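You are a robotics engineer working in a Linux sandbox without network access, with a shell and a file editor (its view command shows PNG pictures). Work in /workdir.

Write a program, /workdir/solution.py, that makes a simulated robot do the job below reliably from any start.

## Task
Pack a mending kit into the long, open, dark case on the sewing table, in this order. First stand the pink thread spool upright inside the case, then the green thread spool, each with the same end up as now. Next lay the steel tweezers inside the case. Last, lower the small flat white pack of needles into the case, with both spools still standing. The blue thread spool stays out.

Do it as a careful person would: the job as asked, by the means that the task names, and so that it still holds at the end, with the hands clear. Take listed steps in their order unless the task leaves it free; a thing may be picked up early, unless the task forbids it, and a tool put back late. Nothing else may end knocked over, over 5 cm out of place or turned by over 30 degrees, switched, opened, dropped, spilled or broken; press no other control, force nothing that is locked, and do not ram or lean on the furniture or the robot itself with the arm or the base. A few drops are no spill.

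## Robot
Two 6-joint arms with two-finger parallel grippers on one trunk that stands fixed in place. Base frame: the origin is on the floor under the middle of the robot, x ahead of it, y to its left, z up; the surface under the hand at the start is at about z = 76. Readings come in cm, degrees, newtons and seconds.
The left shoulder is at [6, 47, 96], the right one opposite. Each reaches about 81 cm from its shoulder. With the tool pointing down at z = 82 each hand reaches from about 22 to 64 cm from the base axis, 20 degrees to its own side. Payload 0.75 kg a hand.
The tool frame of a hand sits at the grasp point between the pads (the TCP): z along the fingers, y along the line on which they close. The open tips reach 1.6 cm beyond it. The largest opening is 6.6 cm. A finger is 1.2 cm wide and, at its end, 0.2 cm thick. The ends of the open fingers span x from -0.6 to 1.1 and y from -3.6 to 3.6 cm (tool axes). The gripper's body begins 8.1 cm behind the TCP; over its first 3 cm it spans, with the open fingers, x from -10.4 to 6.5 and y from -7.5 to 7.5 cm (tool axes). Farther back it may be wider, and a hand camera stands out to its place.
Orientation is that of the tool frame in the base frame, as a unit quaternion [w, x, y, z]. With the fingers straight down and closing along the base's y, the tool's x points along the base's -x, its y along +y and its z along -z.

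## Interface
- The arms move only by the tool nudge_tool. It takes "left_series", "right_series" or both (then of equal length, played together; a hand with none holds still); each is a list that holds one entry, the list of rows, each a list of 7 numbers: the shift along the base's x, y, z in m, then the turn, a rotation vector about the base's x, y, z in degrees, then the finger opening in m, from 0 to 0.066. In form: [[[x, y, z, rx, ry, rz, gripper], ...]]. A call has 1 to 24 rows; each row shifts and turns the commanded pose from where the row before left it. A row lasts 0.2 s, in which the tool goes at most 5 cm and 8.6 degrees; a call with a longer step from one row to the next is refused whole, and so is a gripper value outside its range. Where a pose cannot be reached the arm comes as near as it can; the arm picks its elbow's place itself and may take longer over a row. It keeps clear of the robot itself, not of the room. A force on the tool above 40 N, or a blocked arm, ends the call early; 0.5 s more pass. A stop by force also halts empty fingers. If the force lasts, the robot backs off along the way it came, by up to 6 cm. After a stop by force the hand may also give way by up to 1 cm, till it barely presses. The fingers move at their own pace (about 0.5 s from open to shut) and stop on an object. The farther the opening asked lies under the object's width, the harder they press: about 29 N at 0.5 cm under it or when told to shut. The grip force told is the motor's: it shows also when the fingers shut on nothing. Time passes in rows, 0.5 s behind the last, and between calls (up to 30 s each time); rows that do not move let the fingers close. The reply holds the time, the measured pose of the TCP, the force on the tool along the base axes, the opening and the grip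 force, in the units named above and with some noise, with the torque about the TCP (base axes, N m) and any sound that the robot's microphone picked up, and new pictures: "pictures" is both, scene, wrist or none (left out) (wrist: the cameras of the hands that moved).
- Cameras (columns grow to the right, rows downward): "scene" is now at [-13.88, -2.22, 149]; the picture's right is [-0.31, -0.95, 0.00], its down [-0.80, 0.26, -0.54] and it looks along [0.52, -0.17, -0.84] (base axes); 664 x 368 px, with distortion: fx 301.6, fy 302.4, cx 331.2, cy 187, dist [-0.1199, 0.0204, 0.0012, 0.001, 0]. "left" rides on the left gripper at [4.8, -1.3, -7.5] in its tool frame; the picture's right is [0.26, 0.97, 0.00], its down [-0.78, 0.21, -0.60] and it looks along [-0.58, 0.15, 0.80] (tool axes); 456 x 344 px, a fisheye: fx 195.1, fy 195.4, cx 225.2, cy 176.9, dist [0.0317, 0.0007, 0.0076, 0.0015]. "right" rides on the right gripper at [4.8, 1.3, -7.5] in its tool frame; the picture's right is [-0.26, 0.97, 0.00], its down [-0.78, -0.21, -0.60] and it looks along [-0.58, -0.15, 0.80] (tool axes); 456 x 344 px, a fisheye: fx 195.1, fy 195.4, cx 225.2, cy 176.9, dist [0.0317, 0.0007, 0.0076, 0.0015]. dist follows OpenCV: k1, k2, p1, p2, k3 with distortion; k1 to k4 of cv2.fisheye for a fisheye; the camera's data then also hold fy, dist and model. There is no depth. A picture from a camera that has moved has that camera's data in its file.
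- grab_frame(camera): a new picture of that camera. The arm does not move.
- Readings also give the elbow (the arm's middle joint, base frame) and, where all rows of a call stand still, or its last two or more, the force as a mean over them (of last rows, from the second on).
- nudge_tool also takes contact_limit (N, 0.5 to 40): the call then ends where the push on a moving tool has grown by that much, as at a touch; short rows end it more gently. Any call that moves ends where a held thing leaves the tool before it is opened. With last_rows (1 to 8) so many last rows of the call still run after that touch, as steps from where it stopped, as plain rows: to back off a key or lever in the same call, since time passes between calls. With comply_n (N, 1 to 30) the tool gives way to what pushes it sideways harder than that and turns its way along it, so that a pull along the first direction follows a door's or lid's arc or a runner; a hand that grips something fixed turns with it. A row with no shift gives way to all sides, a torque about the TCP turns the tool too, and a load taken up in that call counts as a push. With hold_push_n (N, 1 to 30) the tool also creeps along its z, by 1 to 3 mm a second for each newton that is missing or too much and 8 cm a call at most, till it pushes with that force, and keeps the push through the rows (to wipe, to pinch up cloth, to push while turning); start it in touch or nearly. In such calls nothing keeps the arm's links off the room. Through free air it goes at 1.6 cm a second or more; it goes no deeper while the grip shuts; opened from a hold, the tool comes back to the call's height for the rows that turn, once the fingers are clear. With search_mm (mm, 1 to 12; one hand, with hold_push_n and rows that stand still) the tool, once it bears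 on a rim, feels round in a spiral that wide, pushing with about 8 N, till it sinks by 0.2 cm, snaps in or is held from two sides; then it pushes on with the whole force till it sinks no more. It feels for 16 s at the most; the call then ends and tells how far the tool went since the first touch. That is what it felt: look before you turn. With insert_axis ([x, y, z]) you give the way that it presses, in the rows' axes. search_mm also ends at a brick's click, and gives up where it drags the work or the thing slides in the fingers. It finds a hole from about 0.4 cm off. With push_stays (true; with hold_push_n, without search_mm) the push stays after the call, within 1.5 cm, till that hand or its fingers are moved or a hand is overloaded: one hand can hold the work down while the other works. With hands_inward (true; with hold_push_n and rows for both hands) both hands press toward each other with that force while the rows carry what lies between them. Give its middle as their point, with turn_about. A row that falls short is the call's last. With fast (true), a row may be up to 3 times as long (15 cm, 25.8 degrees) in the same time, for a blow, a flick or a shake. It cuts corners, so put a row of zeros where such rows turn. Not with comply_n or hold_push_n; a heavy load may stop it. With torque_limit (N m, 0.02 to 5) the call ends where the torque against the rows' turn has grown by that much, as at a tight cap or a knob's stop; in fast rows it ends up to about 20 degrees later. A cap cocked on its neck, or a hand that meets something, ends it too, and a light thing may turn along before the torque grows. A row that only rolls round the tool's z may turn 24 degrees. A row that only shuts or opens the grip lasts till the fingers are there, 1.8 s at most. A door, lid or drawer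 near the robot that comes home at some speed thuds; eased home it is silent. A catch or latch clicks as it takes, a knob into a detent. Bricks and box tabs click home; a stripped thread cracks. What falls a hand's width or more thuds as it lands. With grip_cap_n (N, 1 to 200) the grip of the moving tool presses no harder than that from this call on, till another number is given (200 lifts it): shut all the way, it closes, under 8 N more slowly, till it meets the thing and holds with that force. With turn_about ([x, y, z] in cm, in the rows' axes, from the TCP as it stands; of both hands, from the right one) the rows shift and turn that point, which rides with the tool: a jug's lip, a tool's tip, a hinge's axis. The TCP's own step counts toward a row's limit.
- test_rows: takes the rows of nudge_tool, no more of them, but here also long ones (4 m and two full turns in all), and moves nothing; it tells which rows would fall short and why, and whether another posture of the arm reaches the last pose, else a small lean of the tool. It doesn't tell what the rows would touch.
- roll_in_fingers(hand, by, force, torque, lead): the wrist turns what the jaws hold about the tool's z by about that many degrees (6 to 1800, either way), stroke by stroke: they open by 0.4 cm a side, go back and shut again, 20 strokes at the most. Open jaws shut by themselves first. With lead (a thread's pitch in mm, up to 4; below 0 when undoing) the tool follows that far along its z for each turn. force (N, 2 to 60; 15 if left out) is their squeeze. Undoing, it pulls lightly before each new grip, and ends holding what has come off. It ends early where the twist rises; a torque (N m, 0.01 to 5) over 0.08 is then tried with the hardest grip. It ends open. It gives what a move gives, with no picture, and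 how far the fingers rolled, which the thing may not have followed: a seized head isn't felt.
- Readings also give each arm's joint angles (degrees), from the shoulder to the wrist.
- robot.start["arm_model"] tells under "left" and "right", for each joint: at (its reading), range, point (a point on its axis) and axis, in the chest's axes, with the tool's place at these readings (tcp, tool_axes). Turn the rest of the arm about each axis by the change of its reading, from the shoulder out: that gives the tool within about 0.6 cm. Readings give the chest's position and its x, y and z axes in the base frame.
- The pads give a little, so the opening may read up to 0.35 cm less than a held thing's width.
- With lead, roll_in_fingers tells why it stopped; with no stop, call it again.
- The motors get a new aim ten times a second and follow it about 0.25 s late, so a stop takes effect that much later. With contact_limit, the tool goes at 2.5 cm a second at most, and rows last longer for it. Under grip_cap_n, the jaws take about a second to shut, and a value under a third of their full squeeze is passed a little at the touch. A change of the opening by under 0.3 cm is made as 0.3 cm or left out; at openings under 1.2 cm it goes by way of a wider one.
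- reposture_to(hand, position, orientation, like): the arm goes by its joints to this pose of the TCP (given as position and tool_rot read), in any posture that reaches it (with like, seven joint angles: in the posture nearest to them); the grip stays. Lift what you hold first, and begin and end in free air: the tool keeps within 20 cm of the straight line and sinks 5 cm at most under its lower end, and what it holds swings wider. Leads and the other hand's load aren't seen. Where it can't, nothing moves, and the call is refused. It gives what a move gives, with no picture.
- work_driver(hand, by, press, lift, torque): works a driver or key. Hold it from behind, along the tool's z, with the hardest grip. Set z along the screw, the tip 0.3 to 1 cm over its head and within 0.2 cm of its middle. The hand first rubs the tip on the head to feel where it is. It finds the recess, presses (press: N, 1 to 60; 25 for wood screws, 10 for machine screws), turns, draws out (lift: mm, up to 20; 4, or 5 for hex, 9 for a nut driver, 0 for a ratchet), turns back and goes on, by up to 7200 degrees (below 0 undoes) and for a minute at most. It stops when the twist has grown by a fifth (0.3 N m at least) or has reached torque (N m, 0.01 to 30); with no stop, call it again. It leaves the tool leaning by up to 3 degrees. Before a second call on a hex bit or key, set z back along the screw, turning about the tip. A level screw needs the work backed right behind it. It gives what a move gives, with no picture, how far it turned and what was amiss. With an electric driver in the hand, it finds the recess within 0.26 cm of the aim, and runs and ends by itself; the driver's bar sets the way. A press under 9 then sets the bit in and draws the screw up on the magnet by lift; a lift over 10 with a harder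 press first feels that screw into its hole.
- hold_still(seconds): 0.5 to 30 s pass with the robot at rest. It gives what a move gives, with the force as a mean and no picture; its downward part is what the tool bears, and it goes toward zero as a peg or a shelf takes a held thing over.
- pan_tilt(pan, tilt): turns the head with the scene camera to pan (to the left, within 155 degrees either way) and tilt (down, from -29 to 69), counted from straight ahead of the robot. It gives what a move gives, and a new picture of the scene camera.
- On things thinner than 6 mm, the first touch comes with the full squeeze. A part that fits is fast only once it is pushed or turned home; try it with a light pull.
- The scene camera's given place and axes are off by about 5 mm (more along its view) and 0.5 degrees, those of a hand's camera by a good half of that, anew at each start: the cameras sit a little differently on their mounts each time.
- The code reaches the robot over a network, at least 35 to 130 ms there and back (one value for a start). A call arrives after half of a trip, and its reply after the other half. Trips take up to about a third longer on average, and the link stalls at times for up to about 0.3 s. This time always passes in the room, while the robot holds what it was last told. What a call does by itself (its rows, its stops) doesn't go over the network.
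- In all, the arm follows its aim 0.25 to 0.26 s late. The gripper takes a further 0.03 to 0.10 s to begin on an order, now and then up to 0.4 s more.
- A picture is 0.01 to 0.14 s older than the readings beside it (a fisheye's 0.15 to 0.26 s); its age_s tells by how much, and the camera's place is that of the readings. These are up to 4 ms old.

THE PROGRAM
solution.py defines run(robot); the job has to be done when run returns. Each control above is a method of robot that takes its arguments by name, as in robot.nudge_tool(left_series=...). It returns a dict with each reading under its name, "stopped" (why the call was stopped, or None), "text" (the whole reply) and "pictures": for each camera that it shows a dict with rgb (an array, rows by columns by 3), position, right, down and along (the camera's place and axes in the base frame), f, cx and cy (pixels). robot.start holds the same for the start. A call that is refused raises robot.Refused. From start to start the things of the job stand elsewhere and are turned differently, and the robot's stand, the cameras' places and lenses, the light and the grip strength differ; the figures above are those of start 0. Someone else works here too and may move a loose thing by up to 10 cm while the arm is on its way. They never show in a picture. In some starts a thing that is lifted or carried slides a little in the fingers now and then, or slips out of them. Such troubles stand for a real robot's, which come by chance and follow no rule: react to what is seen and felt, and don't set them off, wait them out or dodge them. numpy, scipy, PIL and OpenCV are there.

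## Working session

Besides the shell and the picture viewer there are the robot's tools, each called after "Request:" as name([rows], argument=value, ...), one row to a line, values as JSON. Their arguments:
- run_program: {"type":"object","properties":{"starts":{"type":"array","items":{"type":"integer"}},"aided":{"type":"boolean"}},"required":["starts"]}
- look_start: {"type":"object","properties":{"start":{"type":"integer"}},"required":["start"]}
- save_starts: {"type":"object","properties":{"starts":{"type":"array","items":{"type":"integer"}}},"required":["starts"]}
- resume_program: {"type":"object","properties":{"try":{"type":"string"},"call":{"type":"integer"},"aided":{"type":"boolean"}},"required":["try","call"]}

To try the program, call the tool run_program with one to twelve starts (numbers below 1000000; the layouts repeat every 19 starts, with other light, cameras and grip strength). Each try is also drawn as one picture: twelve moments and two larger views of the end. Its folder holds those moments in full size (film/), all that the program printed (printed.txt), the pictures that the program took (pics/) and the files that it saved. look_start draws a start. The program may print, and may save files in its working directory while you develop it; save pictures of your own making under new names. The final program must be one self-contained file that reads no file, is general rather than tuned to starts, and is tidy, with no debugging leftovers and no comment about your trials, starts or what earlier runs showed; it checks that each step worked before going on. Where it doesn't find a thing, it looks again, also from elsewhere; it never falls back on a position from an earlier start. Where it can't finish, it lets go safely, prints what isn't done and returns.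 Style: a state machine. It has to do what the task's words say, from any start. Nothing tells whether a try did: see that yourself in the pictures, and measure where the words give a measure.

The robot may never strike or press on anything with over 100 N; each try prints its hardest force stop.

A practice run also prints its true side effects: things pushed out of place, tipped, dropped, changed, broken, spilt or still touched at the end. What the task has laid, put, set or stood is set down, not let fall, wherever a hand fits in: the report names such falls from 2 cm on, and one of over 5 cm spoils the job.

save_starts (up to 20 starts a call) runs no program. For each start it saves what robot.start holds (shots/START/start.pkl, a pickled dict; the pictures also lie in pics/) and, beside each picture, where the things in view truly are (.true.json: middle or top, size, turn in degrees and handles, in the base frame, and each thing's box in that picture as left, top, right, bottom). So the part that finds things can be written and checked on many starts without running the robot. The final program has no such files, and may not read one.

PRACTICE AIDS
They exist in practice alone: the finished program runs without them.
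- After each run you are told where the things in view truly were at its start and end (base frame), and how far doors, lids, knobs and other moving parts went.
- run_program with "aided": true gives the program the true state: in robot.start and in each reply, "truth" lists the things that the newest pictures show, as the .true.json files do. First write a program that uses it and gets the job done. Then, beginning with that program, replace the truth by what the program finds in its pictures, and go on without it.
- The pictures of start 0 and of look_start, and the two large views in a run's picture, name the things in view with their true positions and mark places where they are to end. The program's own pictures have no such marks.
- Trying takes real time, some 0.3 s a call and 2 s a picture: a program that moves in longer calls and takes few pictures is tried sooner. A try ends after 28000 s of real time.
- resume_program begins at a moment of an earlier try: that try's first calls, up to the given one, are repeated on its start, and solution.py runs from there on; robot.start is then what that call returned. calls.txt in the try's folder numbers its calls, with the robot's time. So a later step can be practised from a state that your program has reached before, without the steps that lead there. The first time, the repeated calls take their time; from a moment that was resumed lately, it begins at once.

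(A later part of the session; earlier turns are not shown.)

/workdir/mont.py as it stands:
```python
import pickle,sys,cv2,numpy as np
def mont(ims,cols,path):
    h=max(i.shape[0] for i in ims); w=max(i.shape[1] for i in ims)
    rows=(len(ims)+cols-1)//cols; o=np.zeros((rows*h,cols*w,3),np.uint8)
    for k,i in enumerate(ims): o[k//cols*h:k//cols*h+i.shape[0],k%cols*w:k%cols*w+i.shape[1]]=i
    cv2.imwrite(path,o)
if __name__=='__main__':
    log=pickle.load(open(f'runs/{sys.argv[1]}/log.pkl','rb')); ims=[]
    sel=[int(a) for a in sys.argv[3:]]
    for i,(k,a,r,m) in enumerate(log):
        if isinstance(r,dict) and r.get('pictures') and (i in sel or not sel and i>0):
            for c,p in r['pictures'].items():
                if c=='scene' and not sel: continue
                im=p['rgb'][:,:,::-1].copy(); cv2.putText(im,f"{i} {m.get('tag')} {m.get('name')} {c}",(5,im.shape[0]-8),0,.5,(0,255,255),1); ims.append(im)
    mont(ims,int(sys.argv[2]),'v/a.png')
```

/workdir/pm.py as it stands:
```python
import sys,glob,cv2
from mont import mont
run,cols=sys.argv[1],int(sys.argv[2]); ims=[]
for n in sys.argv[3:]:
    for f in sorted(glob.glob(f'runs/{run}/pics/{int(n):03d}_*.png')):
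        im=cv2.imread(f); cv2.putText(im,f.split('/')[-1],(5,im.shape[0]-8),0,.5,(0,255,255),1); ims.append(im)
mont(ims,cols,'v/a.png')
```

View /workdir/v/end_312_313.png

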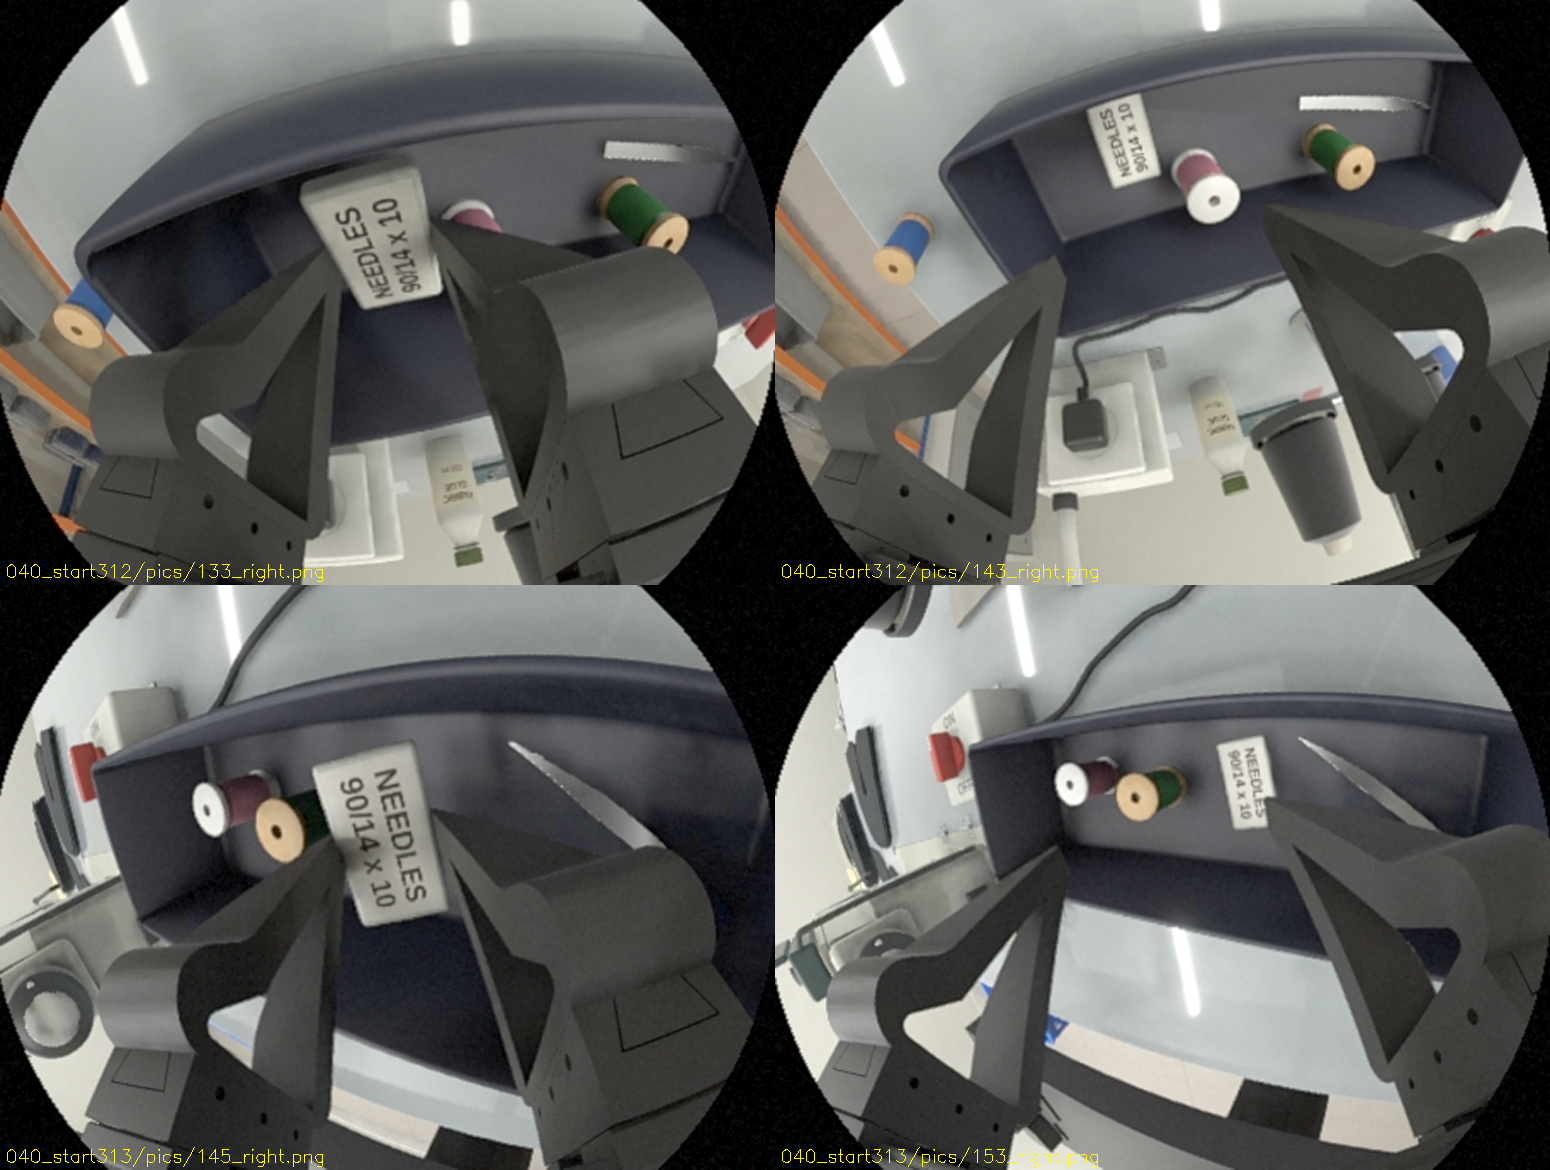

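```bash
cd /workdir && python pm.py 039_start304 4 115 117 122 124 132 135 && cp v/a.png v/hold304.png; ls runs/040_start310/pics | grep scene.png | tr '\n' ' '; echo; awk '{print $1,$2,$4}' runs/040_start310/calls.txt | tr '\n' ';'
```

```text
000_scene.png 006_scene.png 007_scene.png 013_scene.png 015_scene.png 026_scene.png 030_scene.png 040_scene.png 044_scene.png 046_scene.png 055_scene.png 061_scene.png 070_scene.png 077_scene.png 079_scene.png 089_scene.png 091_scene.png 095_scene.png 097_scene.png 109_scene.png 112_scene.png 121_scene.png 123_scene.png 128_scene.png 130_scene.png 139_scene.png 143_scene.png 151_scene.png 153_scene.png 
1 0.8 reposture_to;2 4.4 nudge_tool;3 5.3 reposture_to;4 8.9 nudge_tool;5 10.1 pan_tilt;6 11.6 pan_tilt;7 23.6 nudge_tool;8 29.0 nudge_tool;9 31.0 nudge_tool;10 31.8 nudge_tool;11 33.8 nudge_tool;12 34.6 nudge_tool;13 36.3 nudge_tool;14 37.4 nudge_tool;15 38.9 nudge_tool;16 39.9 nudge_tool;17 42.0 nudge_tool;18 44.0 nudge_tool;19 46.0 nudge_tool;20 48.3 nudge_tool;21 49.1 nudge_tool;22 50.7 nudge_tool;23 52.6 nudge_tool;24 53.7 nudge_tool;25 54.5 nudge_tool;26 55.9 nudge_tool;27 57.4 nudge_tool;28 58.4 nudge_tool;29 59.8 nudge_tool;30 61.9 nudge_tool;31 63.9 nudge_tool;32 65.4 nudge_tool;33 66.2 nudge_tool;34 73.8 nudge_tool;35 78.5 nudge_tool;36 79.3 nudge_tool;37 82.0 nudge_tool;38 82.8 nudge_tool;39 84.3 nudge_tool;40 86.0 nudge_tool;41 88.1 nudge_tool;42 89.9 nudge_tool;43 91.8 nudge_tool;44 94.0 nudge_tool;45 94.8 nudge_tool;46 96.4 nudge_tool;47 98.1 nudge_tool;48 99.2 nudge_tool;49 100.4 nudge_tool;50 101.3 nudge_tool;51 103.0 nudge_tool;52 104.4 nudge_tool;53 105.7 nudge_tool;54 107.1 nudge_tool;55 109.2 nudge_tool;56 111.2 nudge_tool;57 112.7 nudge_tool;58 113.5 nudge_tool;59 121.4 nudge_tool;60 122.9 nudge_tool;61 128.3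 nudge_tool;62 129.8 nudge_tool;63 130.6 nudge_tool;64 132.6 nudge_tool;65 133.5 nudge_tool;66 135.2 nudge_tool;67 136.5 nudge_tool;68 137.7 nudge_tool;69 138.9 nudge_tool;70 139.7 reposture_to;71 141.0 nudge_tool;72 143.2 nudge_tool;73 144.6 nudge_tool;74 145.4 nudge_tool;75 149.7 nudge_tool;76 150.6 nudge_tool;77 155.4 nudge_tool;78 159.3 nudge_tool;79 160.1 nudge_tool;80 162.7 nudge_tool;81 163.5 nudge_tool;82 165.0 nudge_tool;83 166.1 nudge_tool;84 167.3 nudge_tool;85 168.4 nudge_tool;86 170.8 nudge_tool;87 172.4 nudge_tool;88 174.7 nudge_tool;89 180.2 nudge_tool;90 182.4 nudge_tool;91 183.2 nudge_tool;92 184.7 nudge_tool;93 186.4 nudge_tool;94 187.2 nudge_tool;95 188.9 nudge_tool;96 189.9 nudge_tool;97 191.2 nudge_tool;98 192.6 nudge_tool;99 194.2 nudge_tool;100 196.5 nudge_tool;101 198.3 nudge_tool;102 199.1 nudge_tool;103 204.6 nudge_tool;104 205.4 nudge_tool;105 211.9 nudge_tool;106 213.5 nudge_tool;107 217.8 nudge_tool;108 218.6 nudge_tool;109 221.0 nudge_tool;110 221.8 nudge_tool;111 223.4 nudge_tool;112 224.7 nudge_tool;113 226.9 nudge_tool;114 228.5 nudge_tool;115 230.8 nudge_tool;116 236.2 nudge_tool;117 237.9 nudge_tool;118 238.7 nudge_tool;119 240.2 nudge_tool;120 241.3 nudge_tool;121 242.9 nudge_tool;122 244.0 nudge_tool;123 245.7 nudge_tool;124 246.7 nudge_tool;125 248.0 nudge_tool;126 249.4 nudge_tool;127 251.1 nudge_tool;128 253.3 nudge_tool;129 254.7 nudge_tool;130 255.5 nudge_tool;131 258.8 nudge_tool;132 259.6 nudge_tool;133 265.0 nudge_tool;
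```

View /workdir/v/hold304.png

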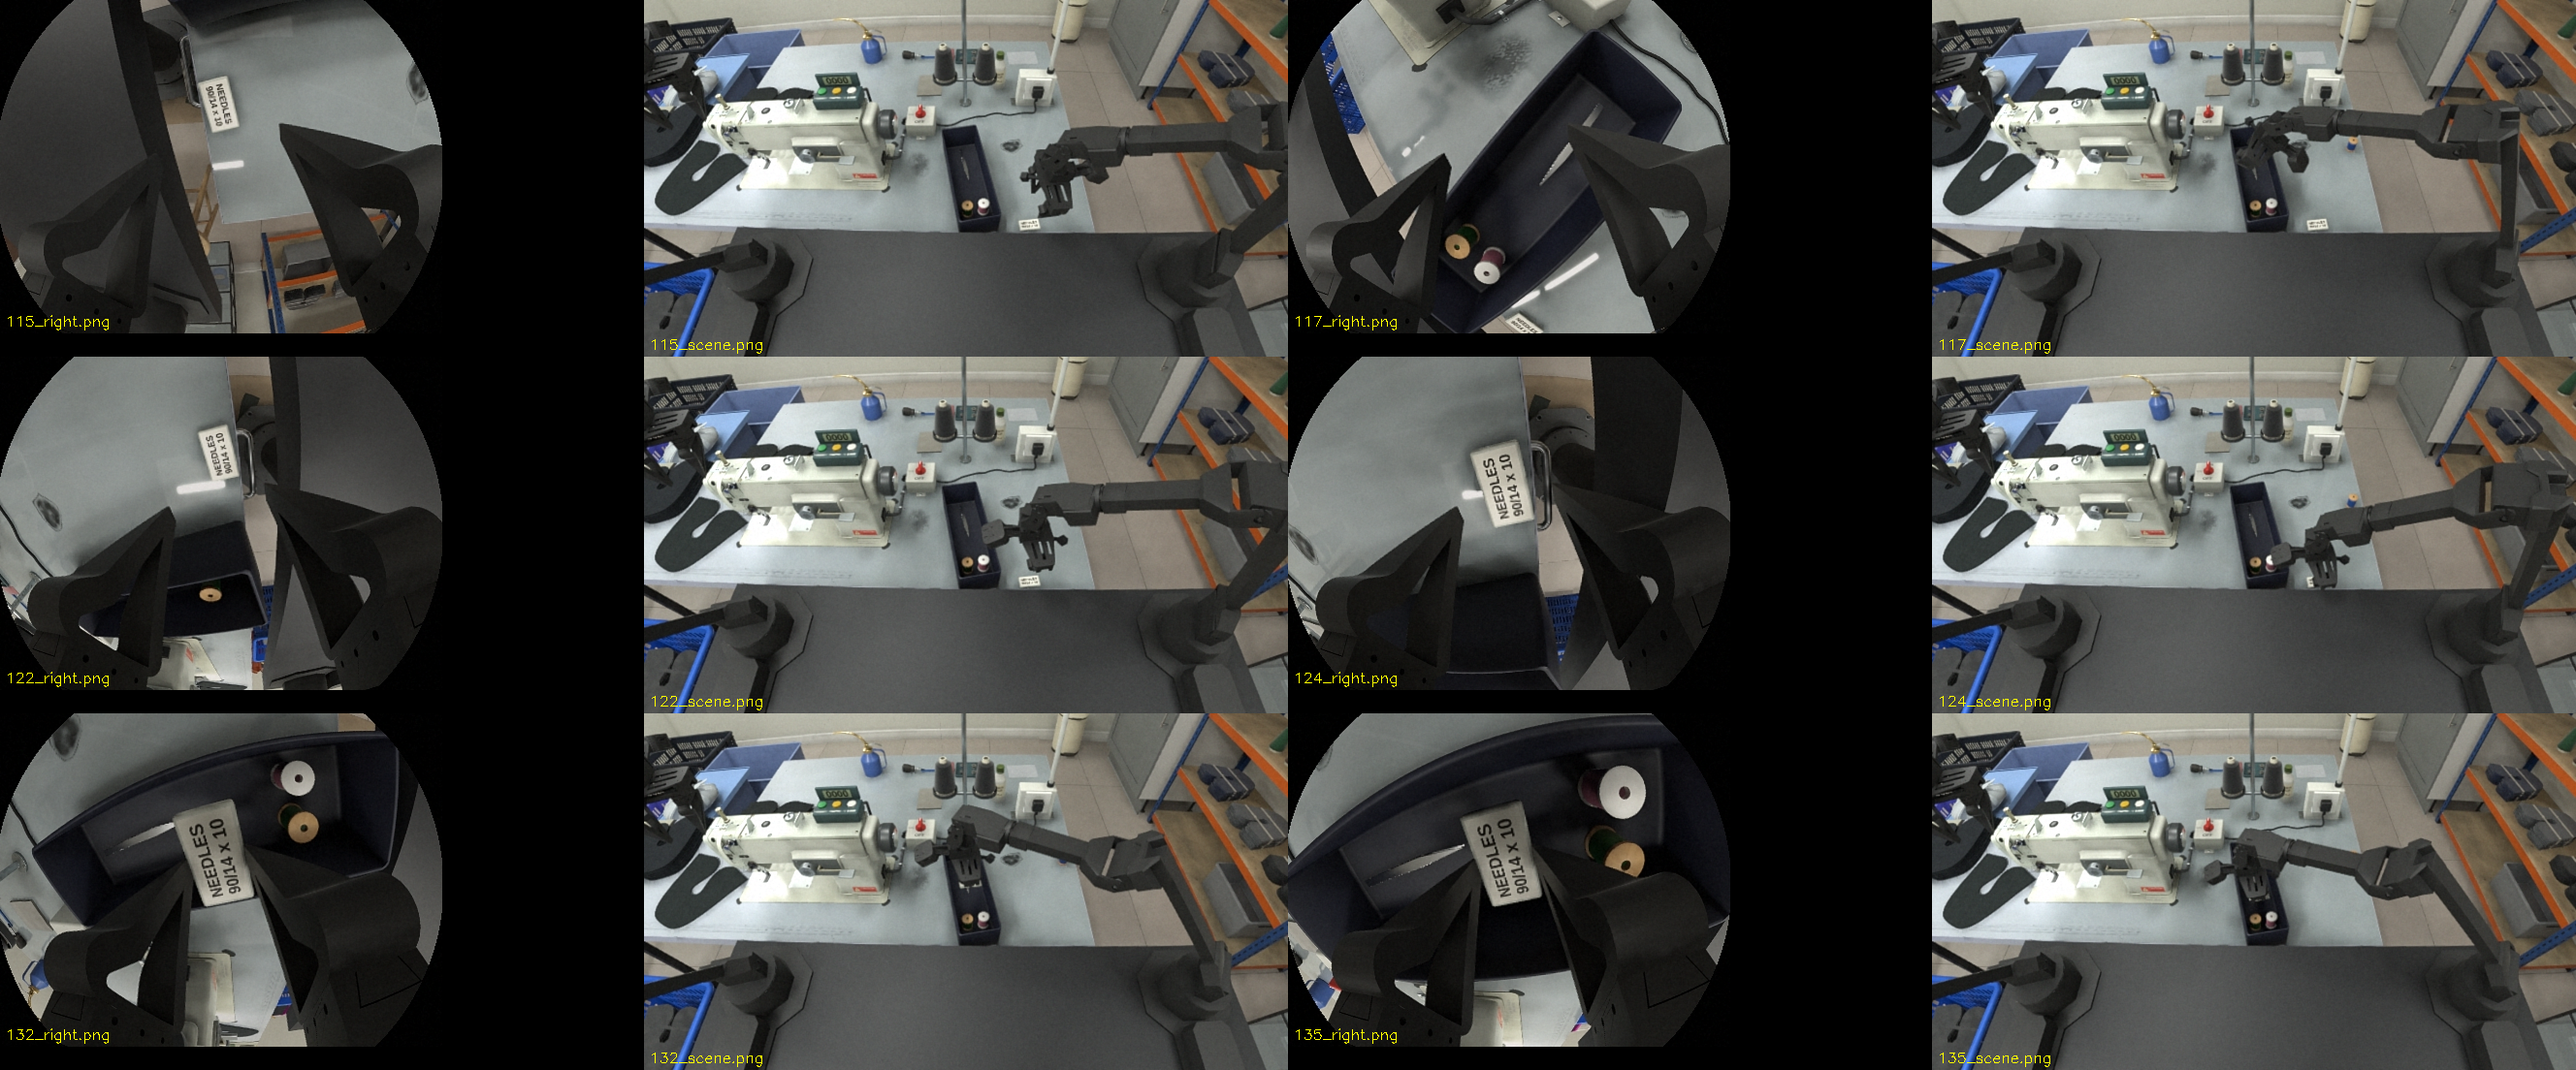

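View /workdir/runs/040_start310/film.png

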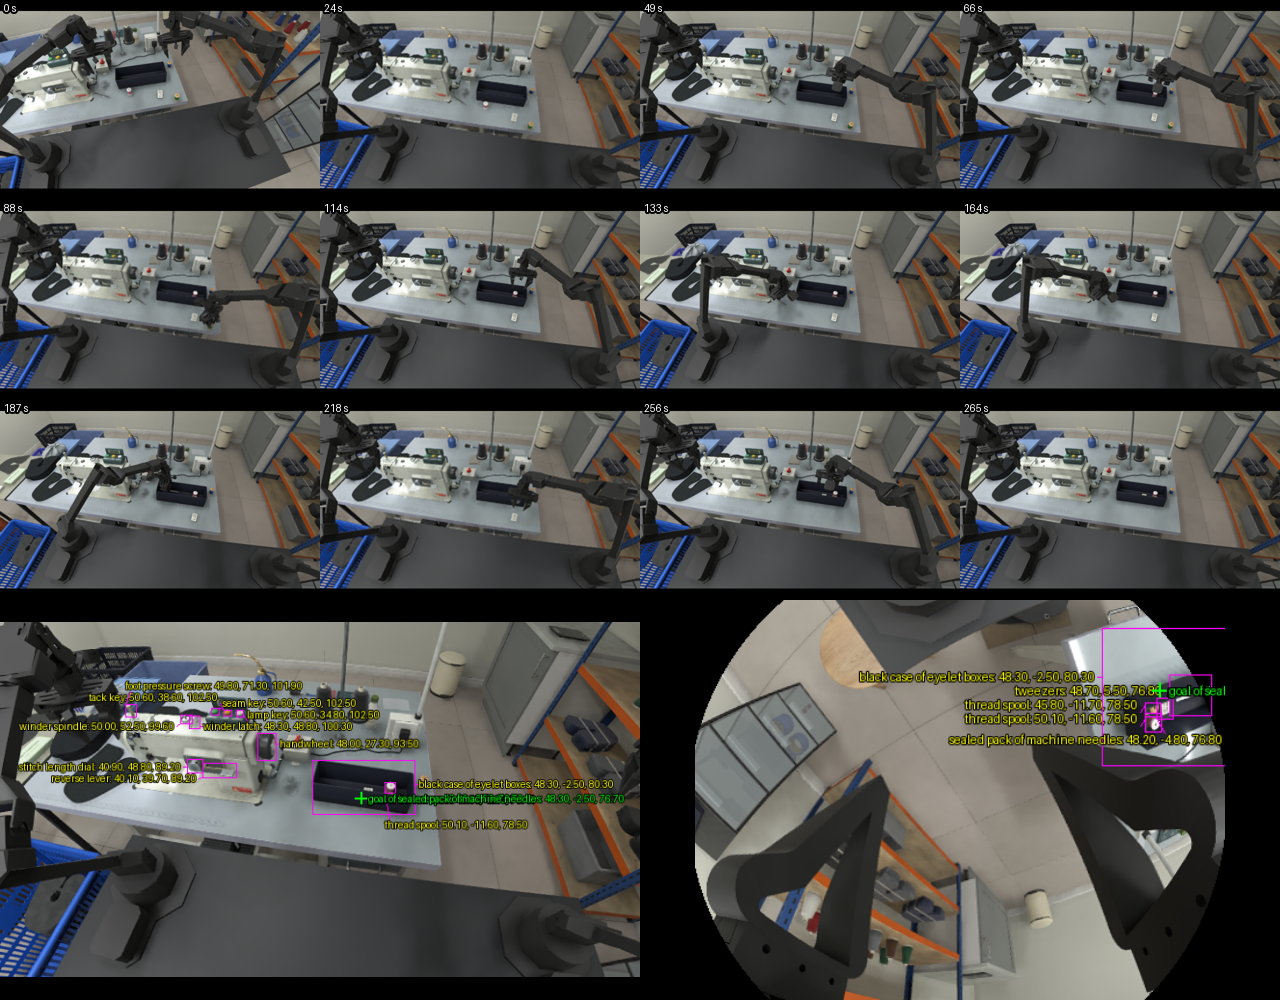

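```bash
cd /workdir && python pm.py 040_start310 4 77 79 89 91 95 97 && cp v/a.png v/stop310.png; grep -n "was stopped" -B22 -A10 solution.py | head -150
```

```text
(no output)
```

View /workdir/v/stop310.png

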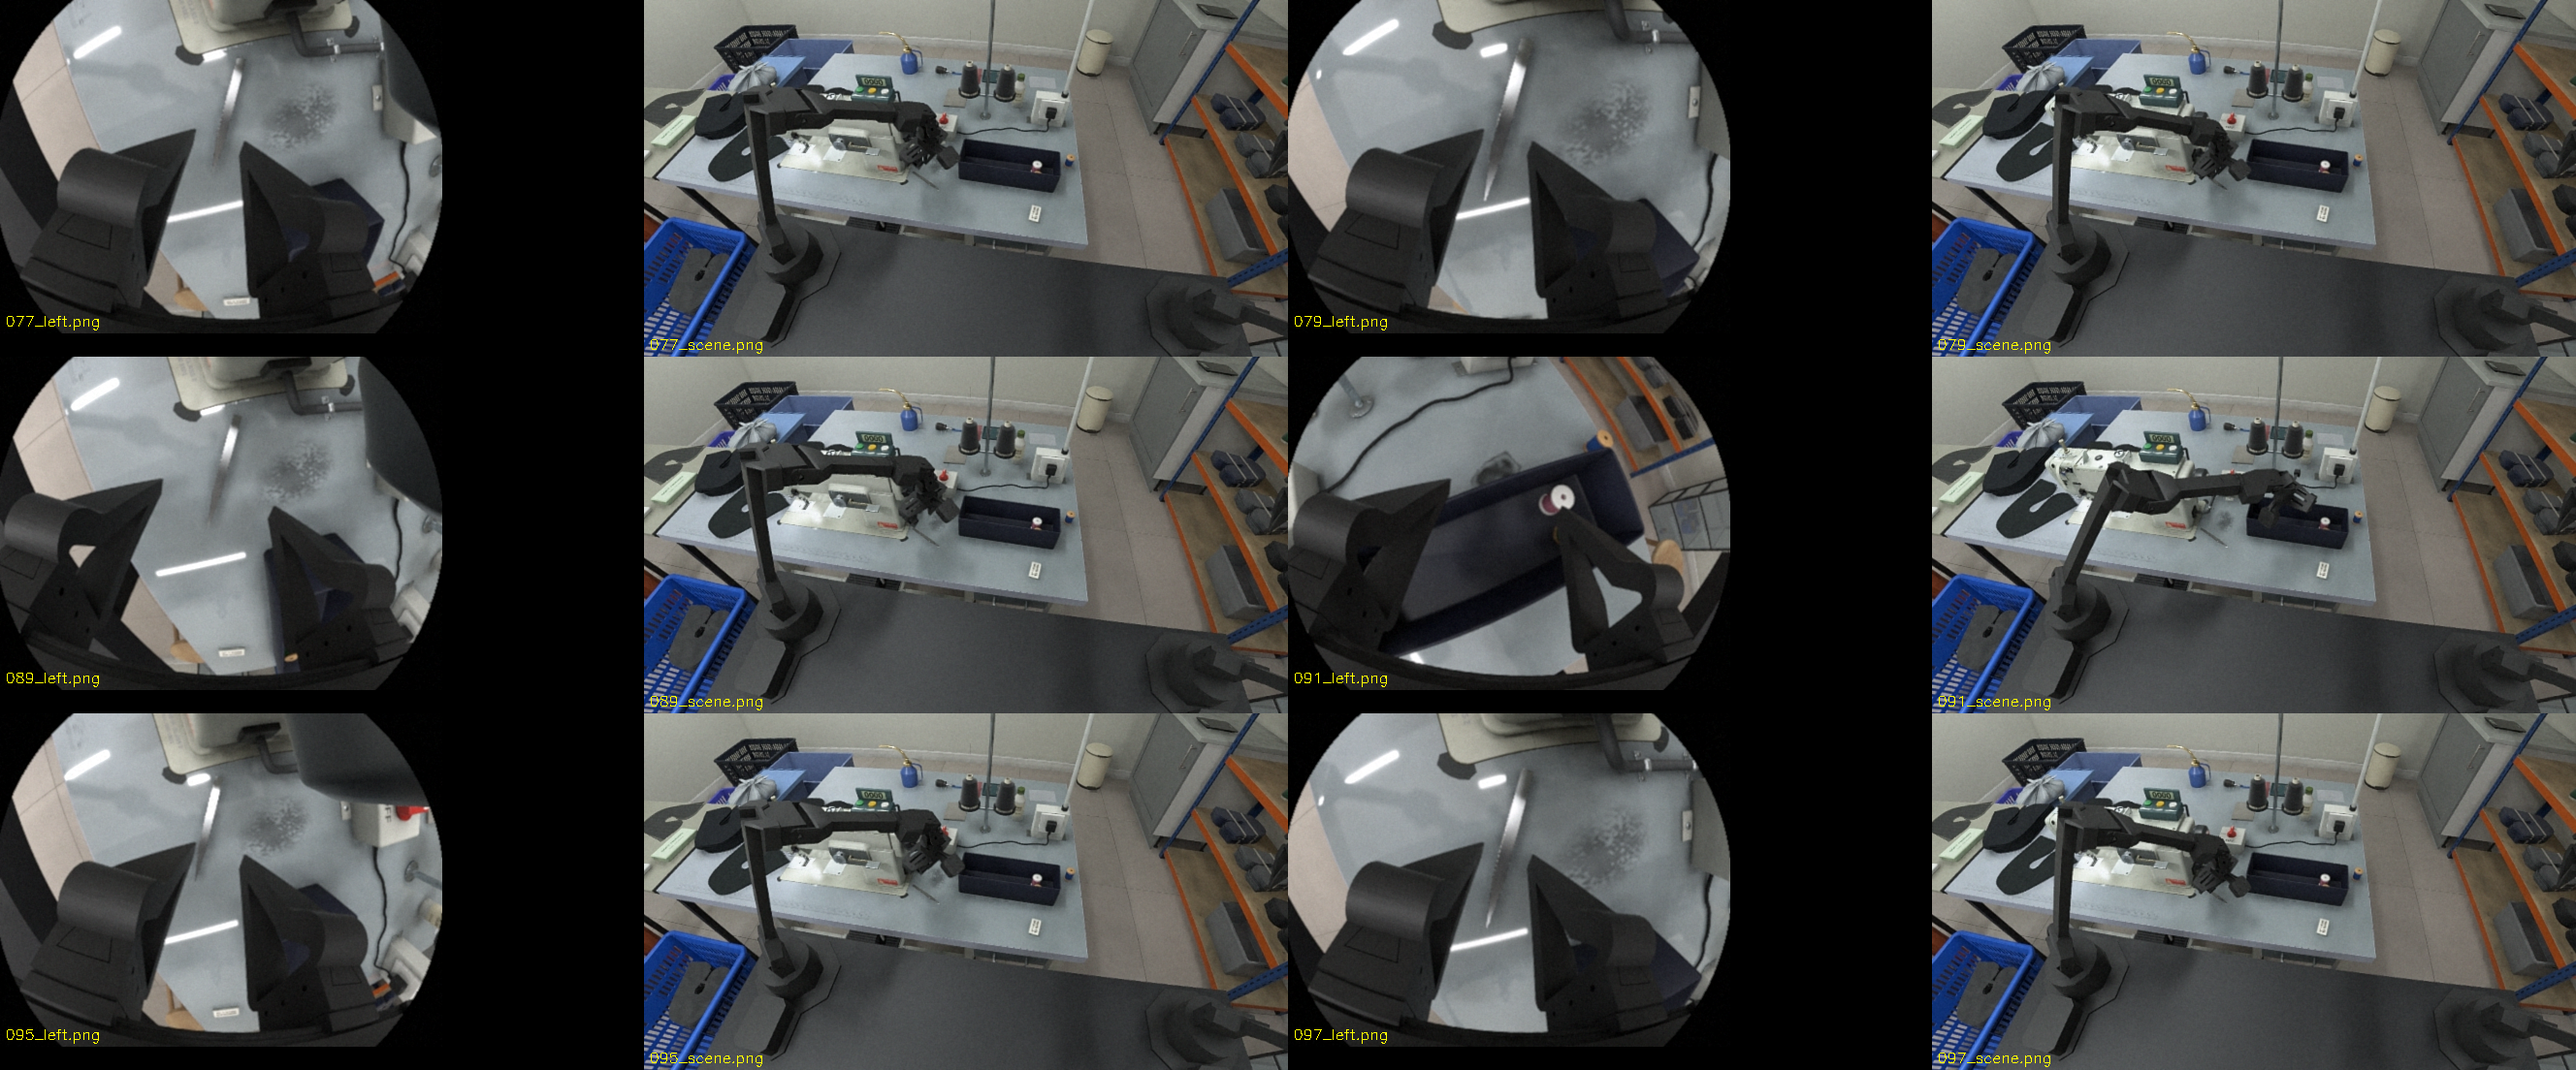

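```bash
cd /workdir && cmp solution.py runs/040_start318/solution.py && cmp solution.py runs/039_start300/solution.py && echo "same file as tried" && grep -n -E "^\s*(import|from) |open\(|pickle|truth" solution.py
```

```text
same file as tried
6:import cv2
7:import numpy as np
8:from scipy.spatial.transform import Rotation
```

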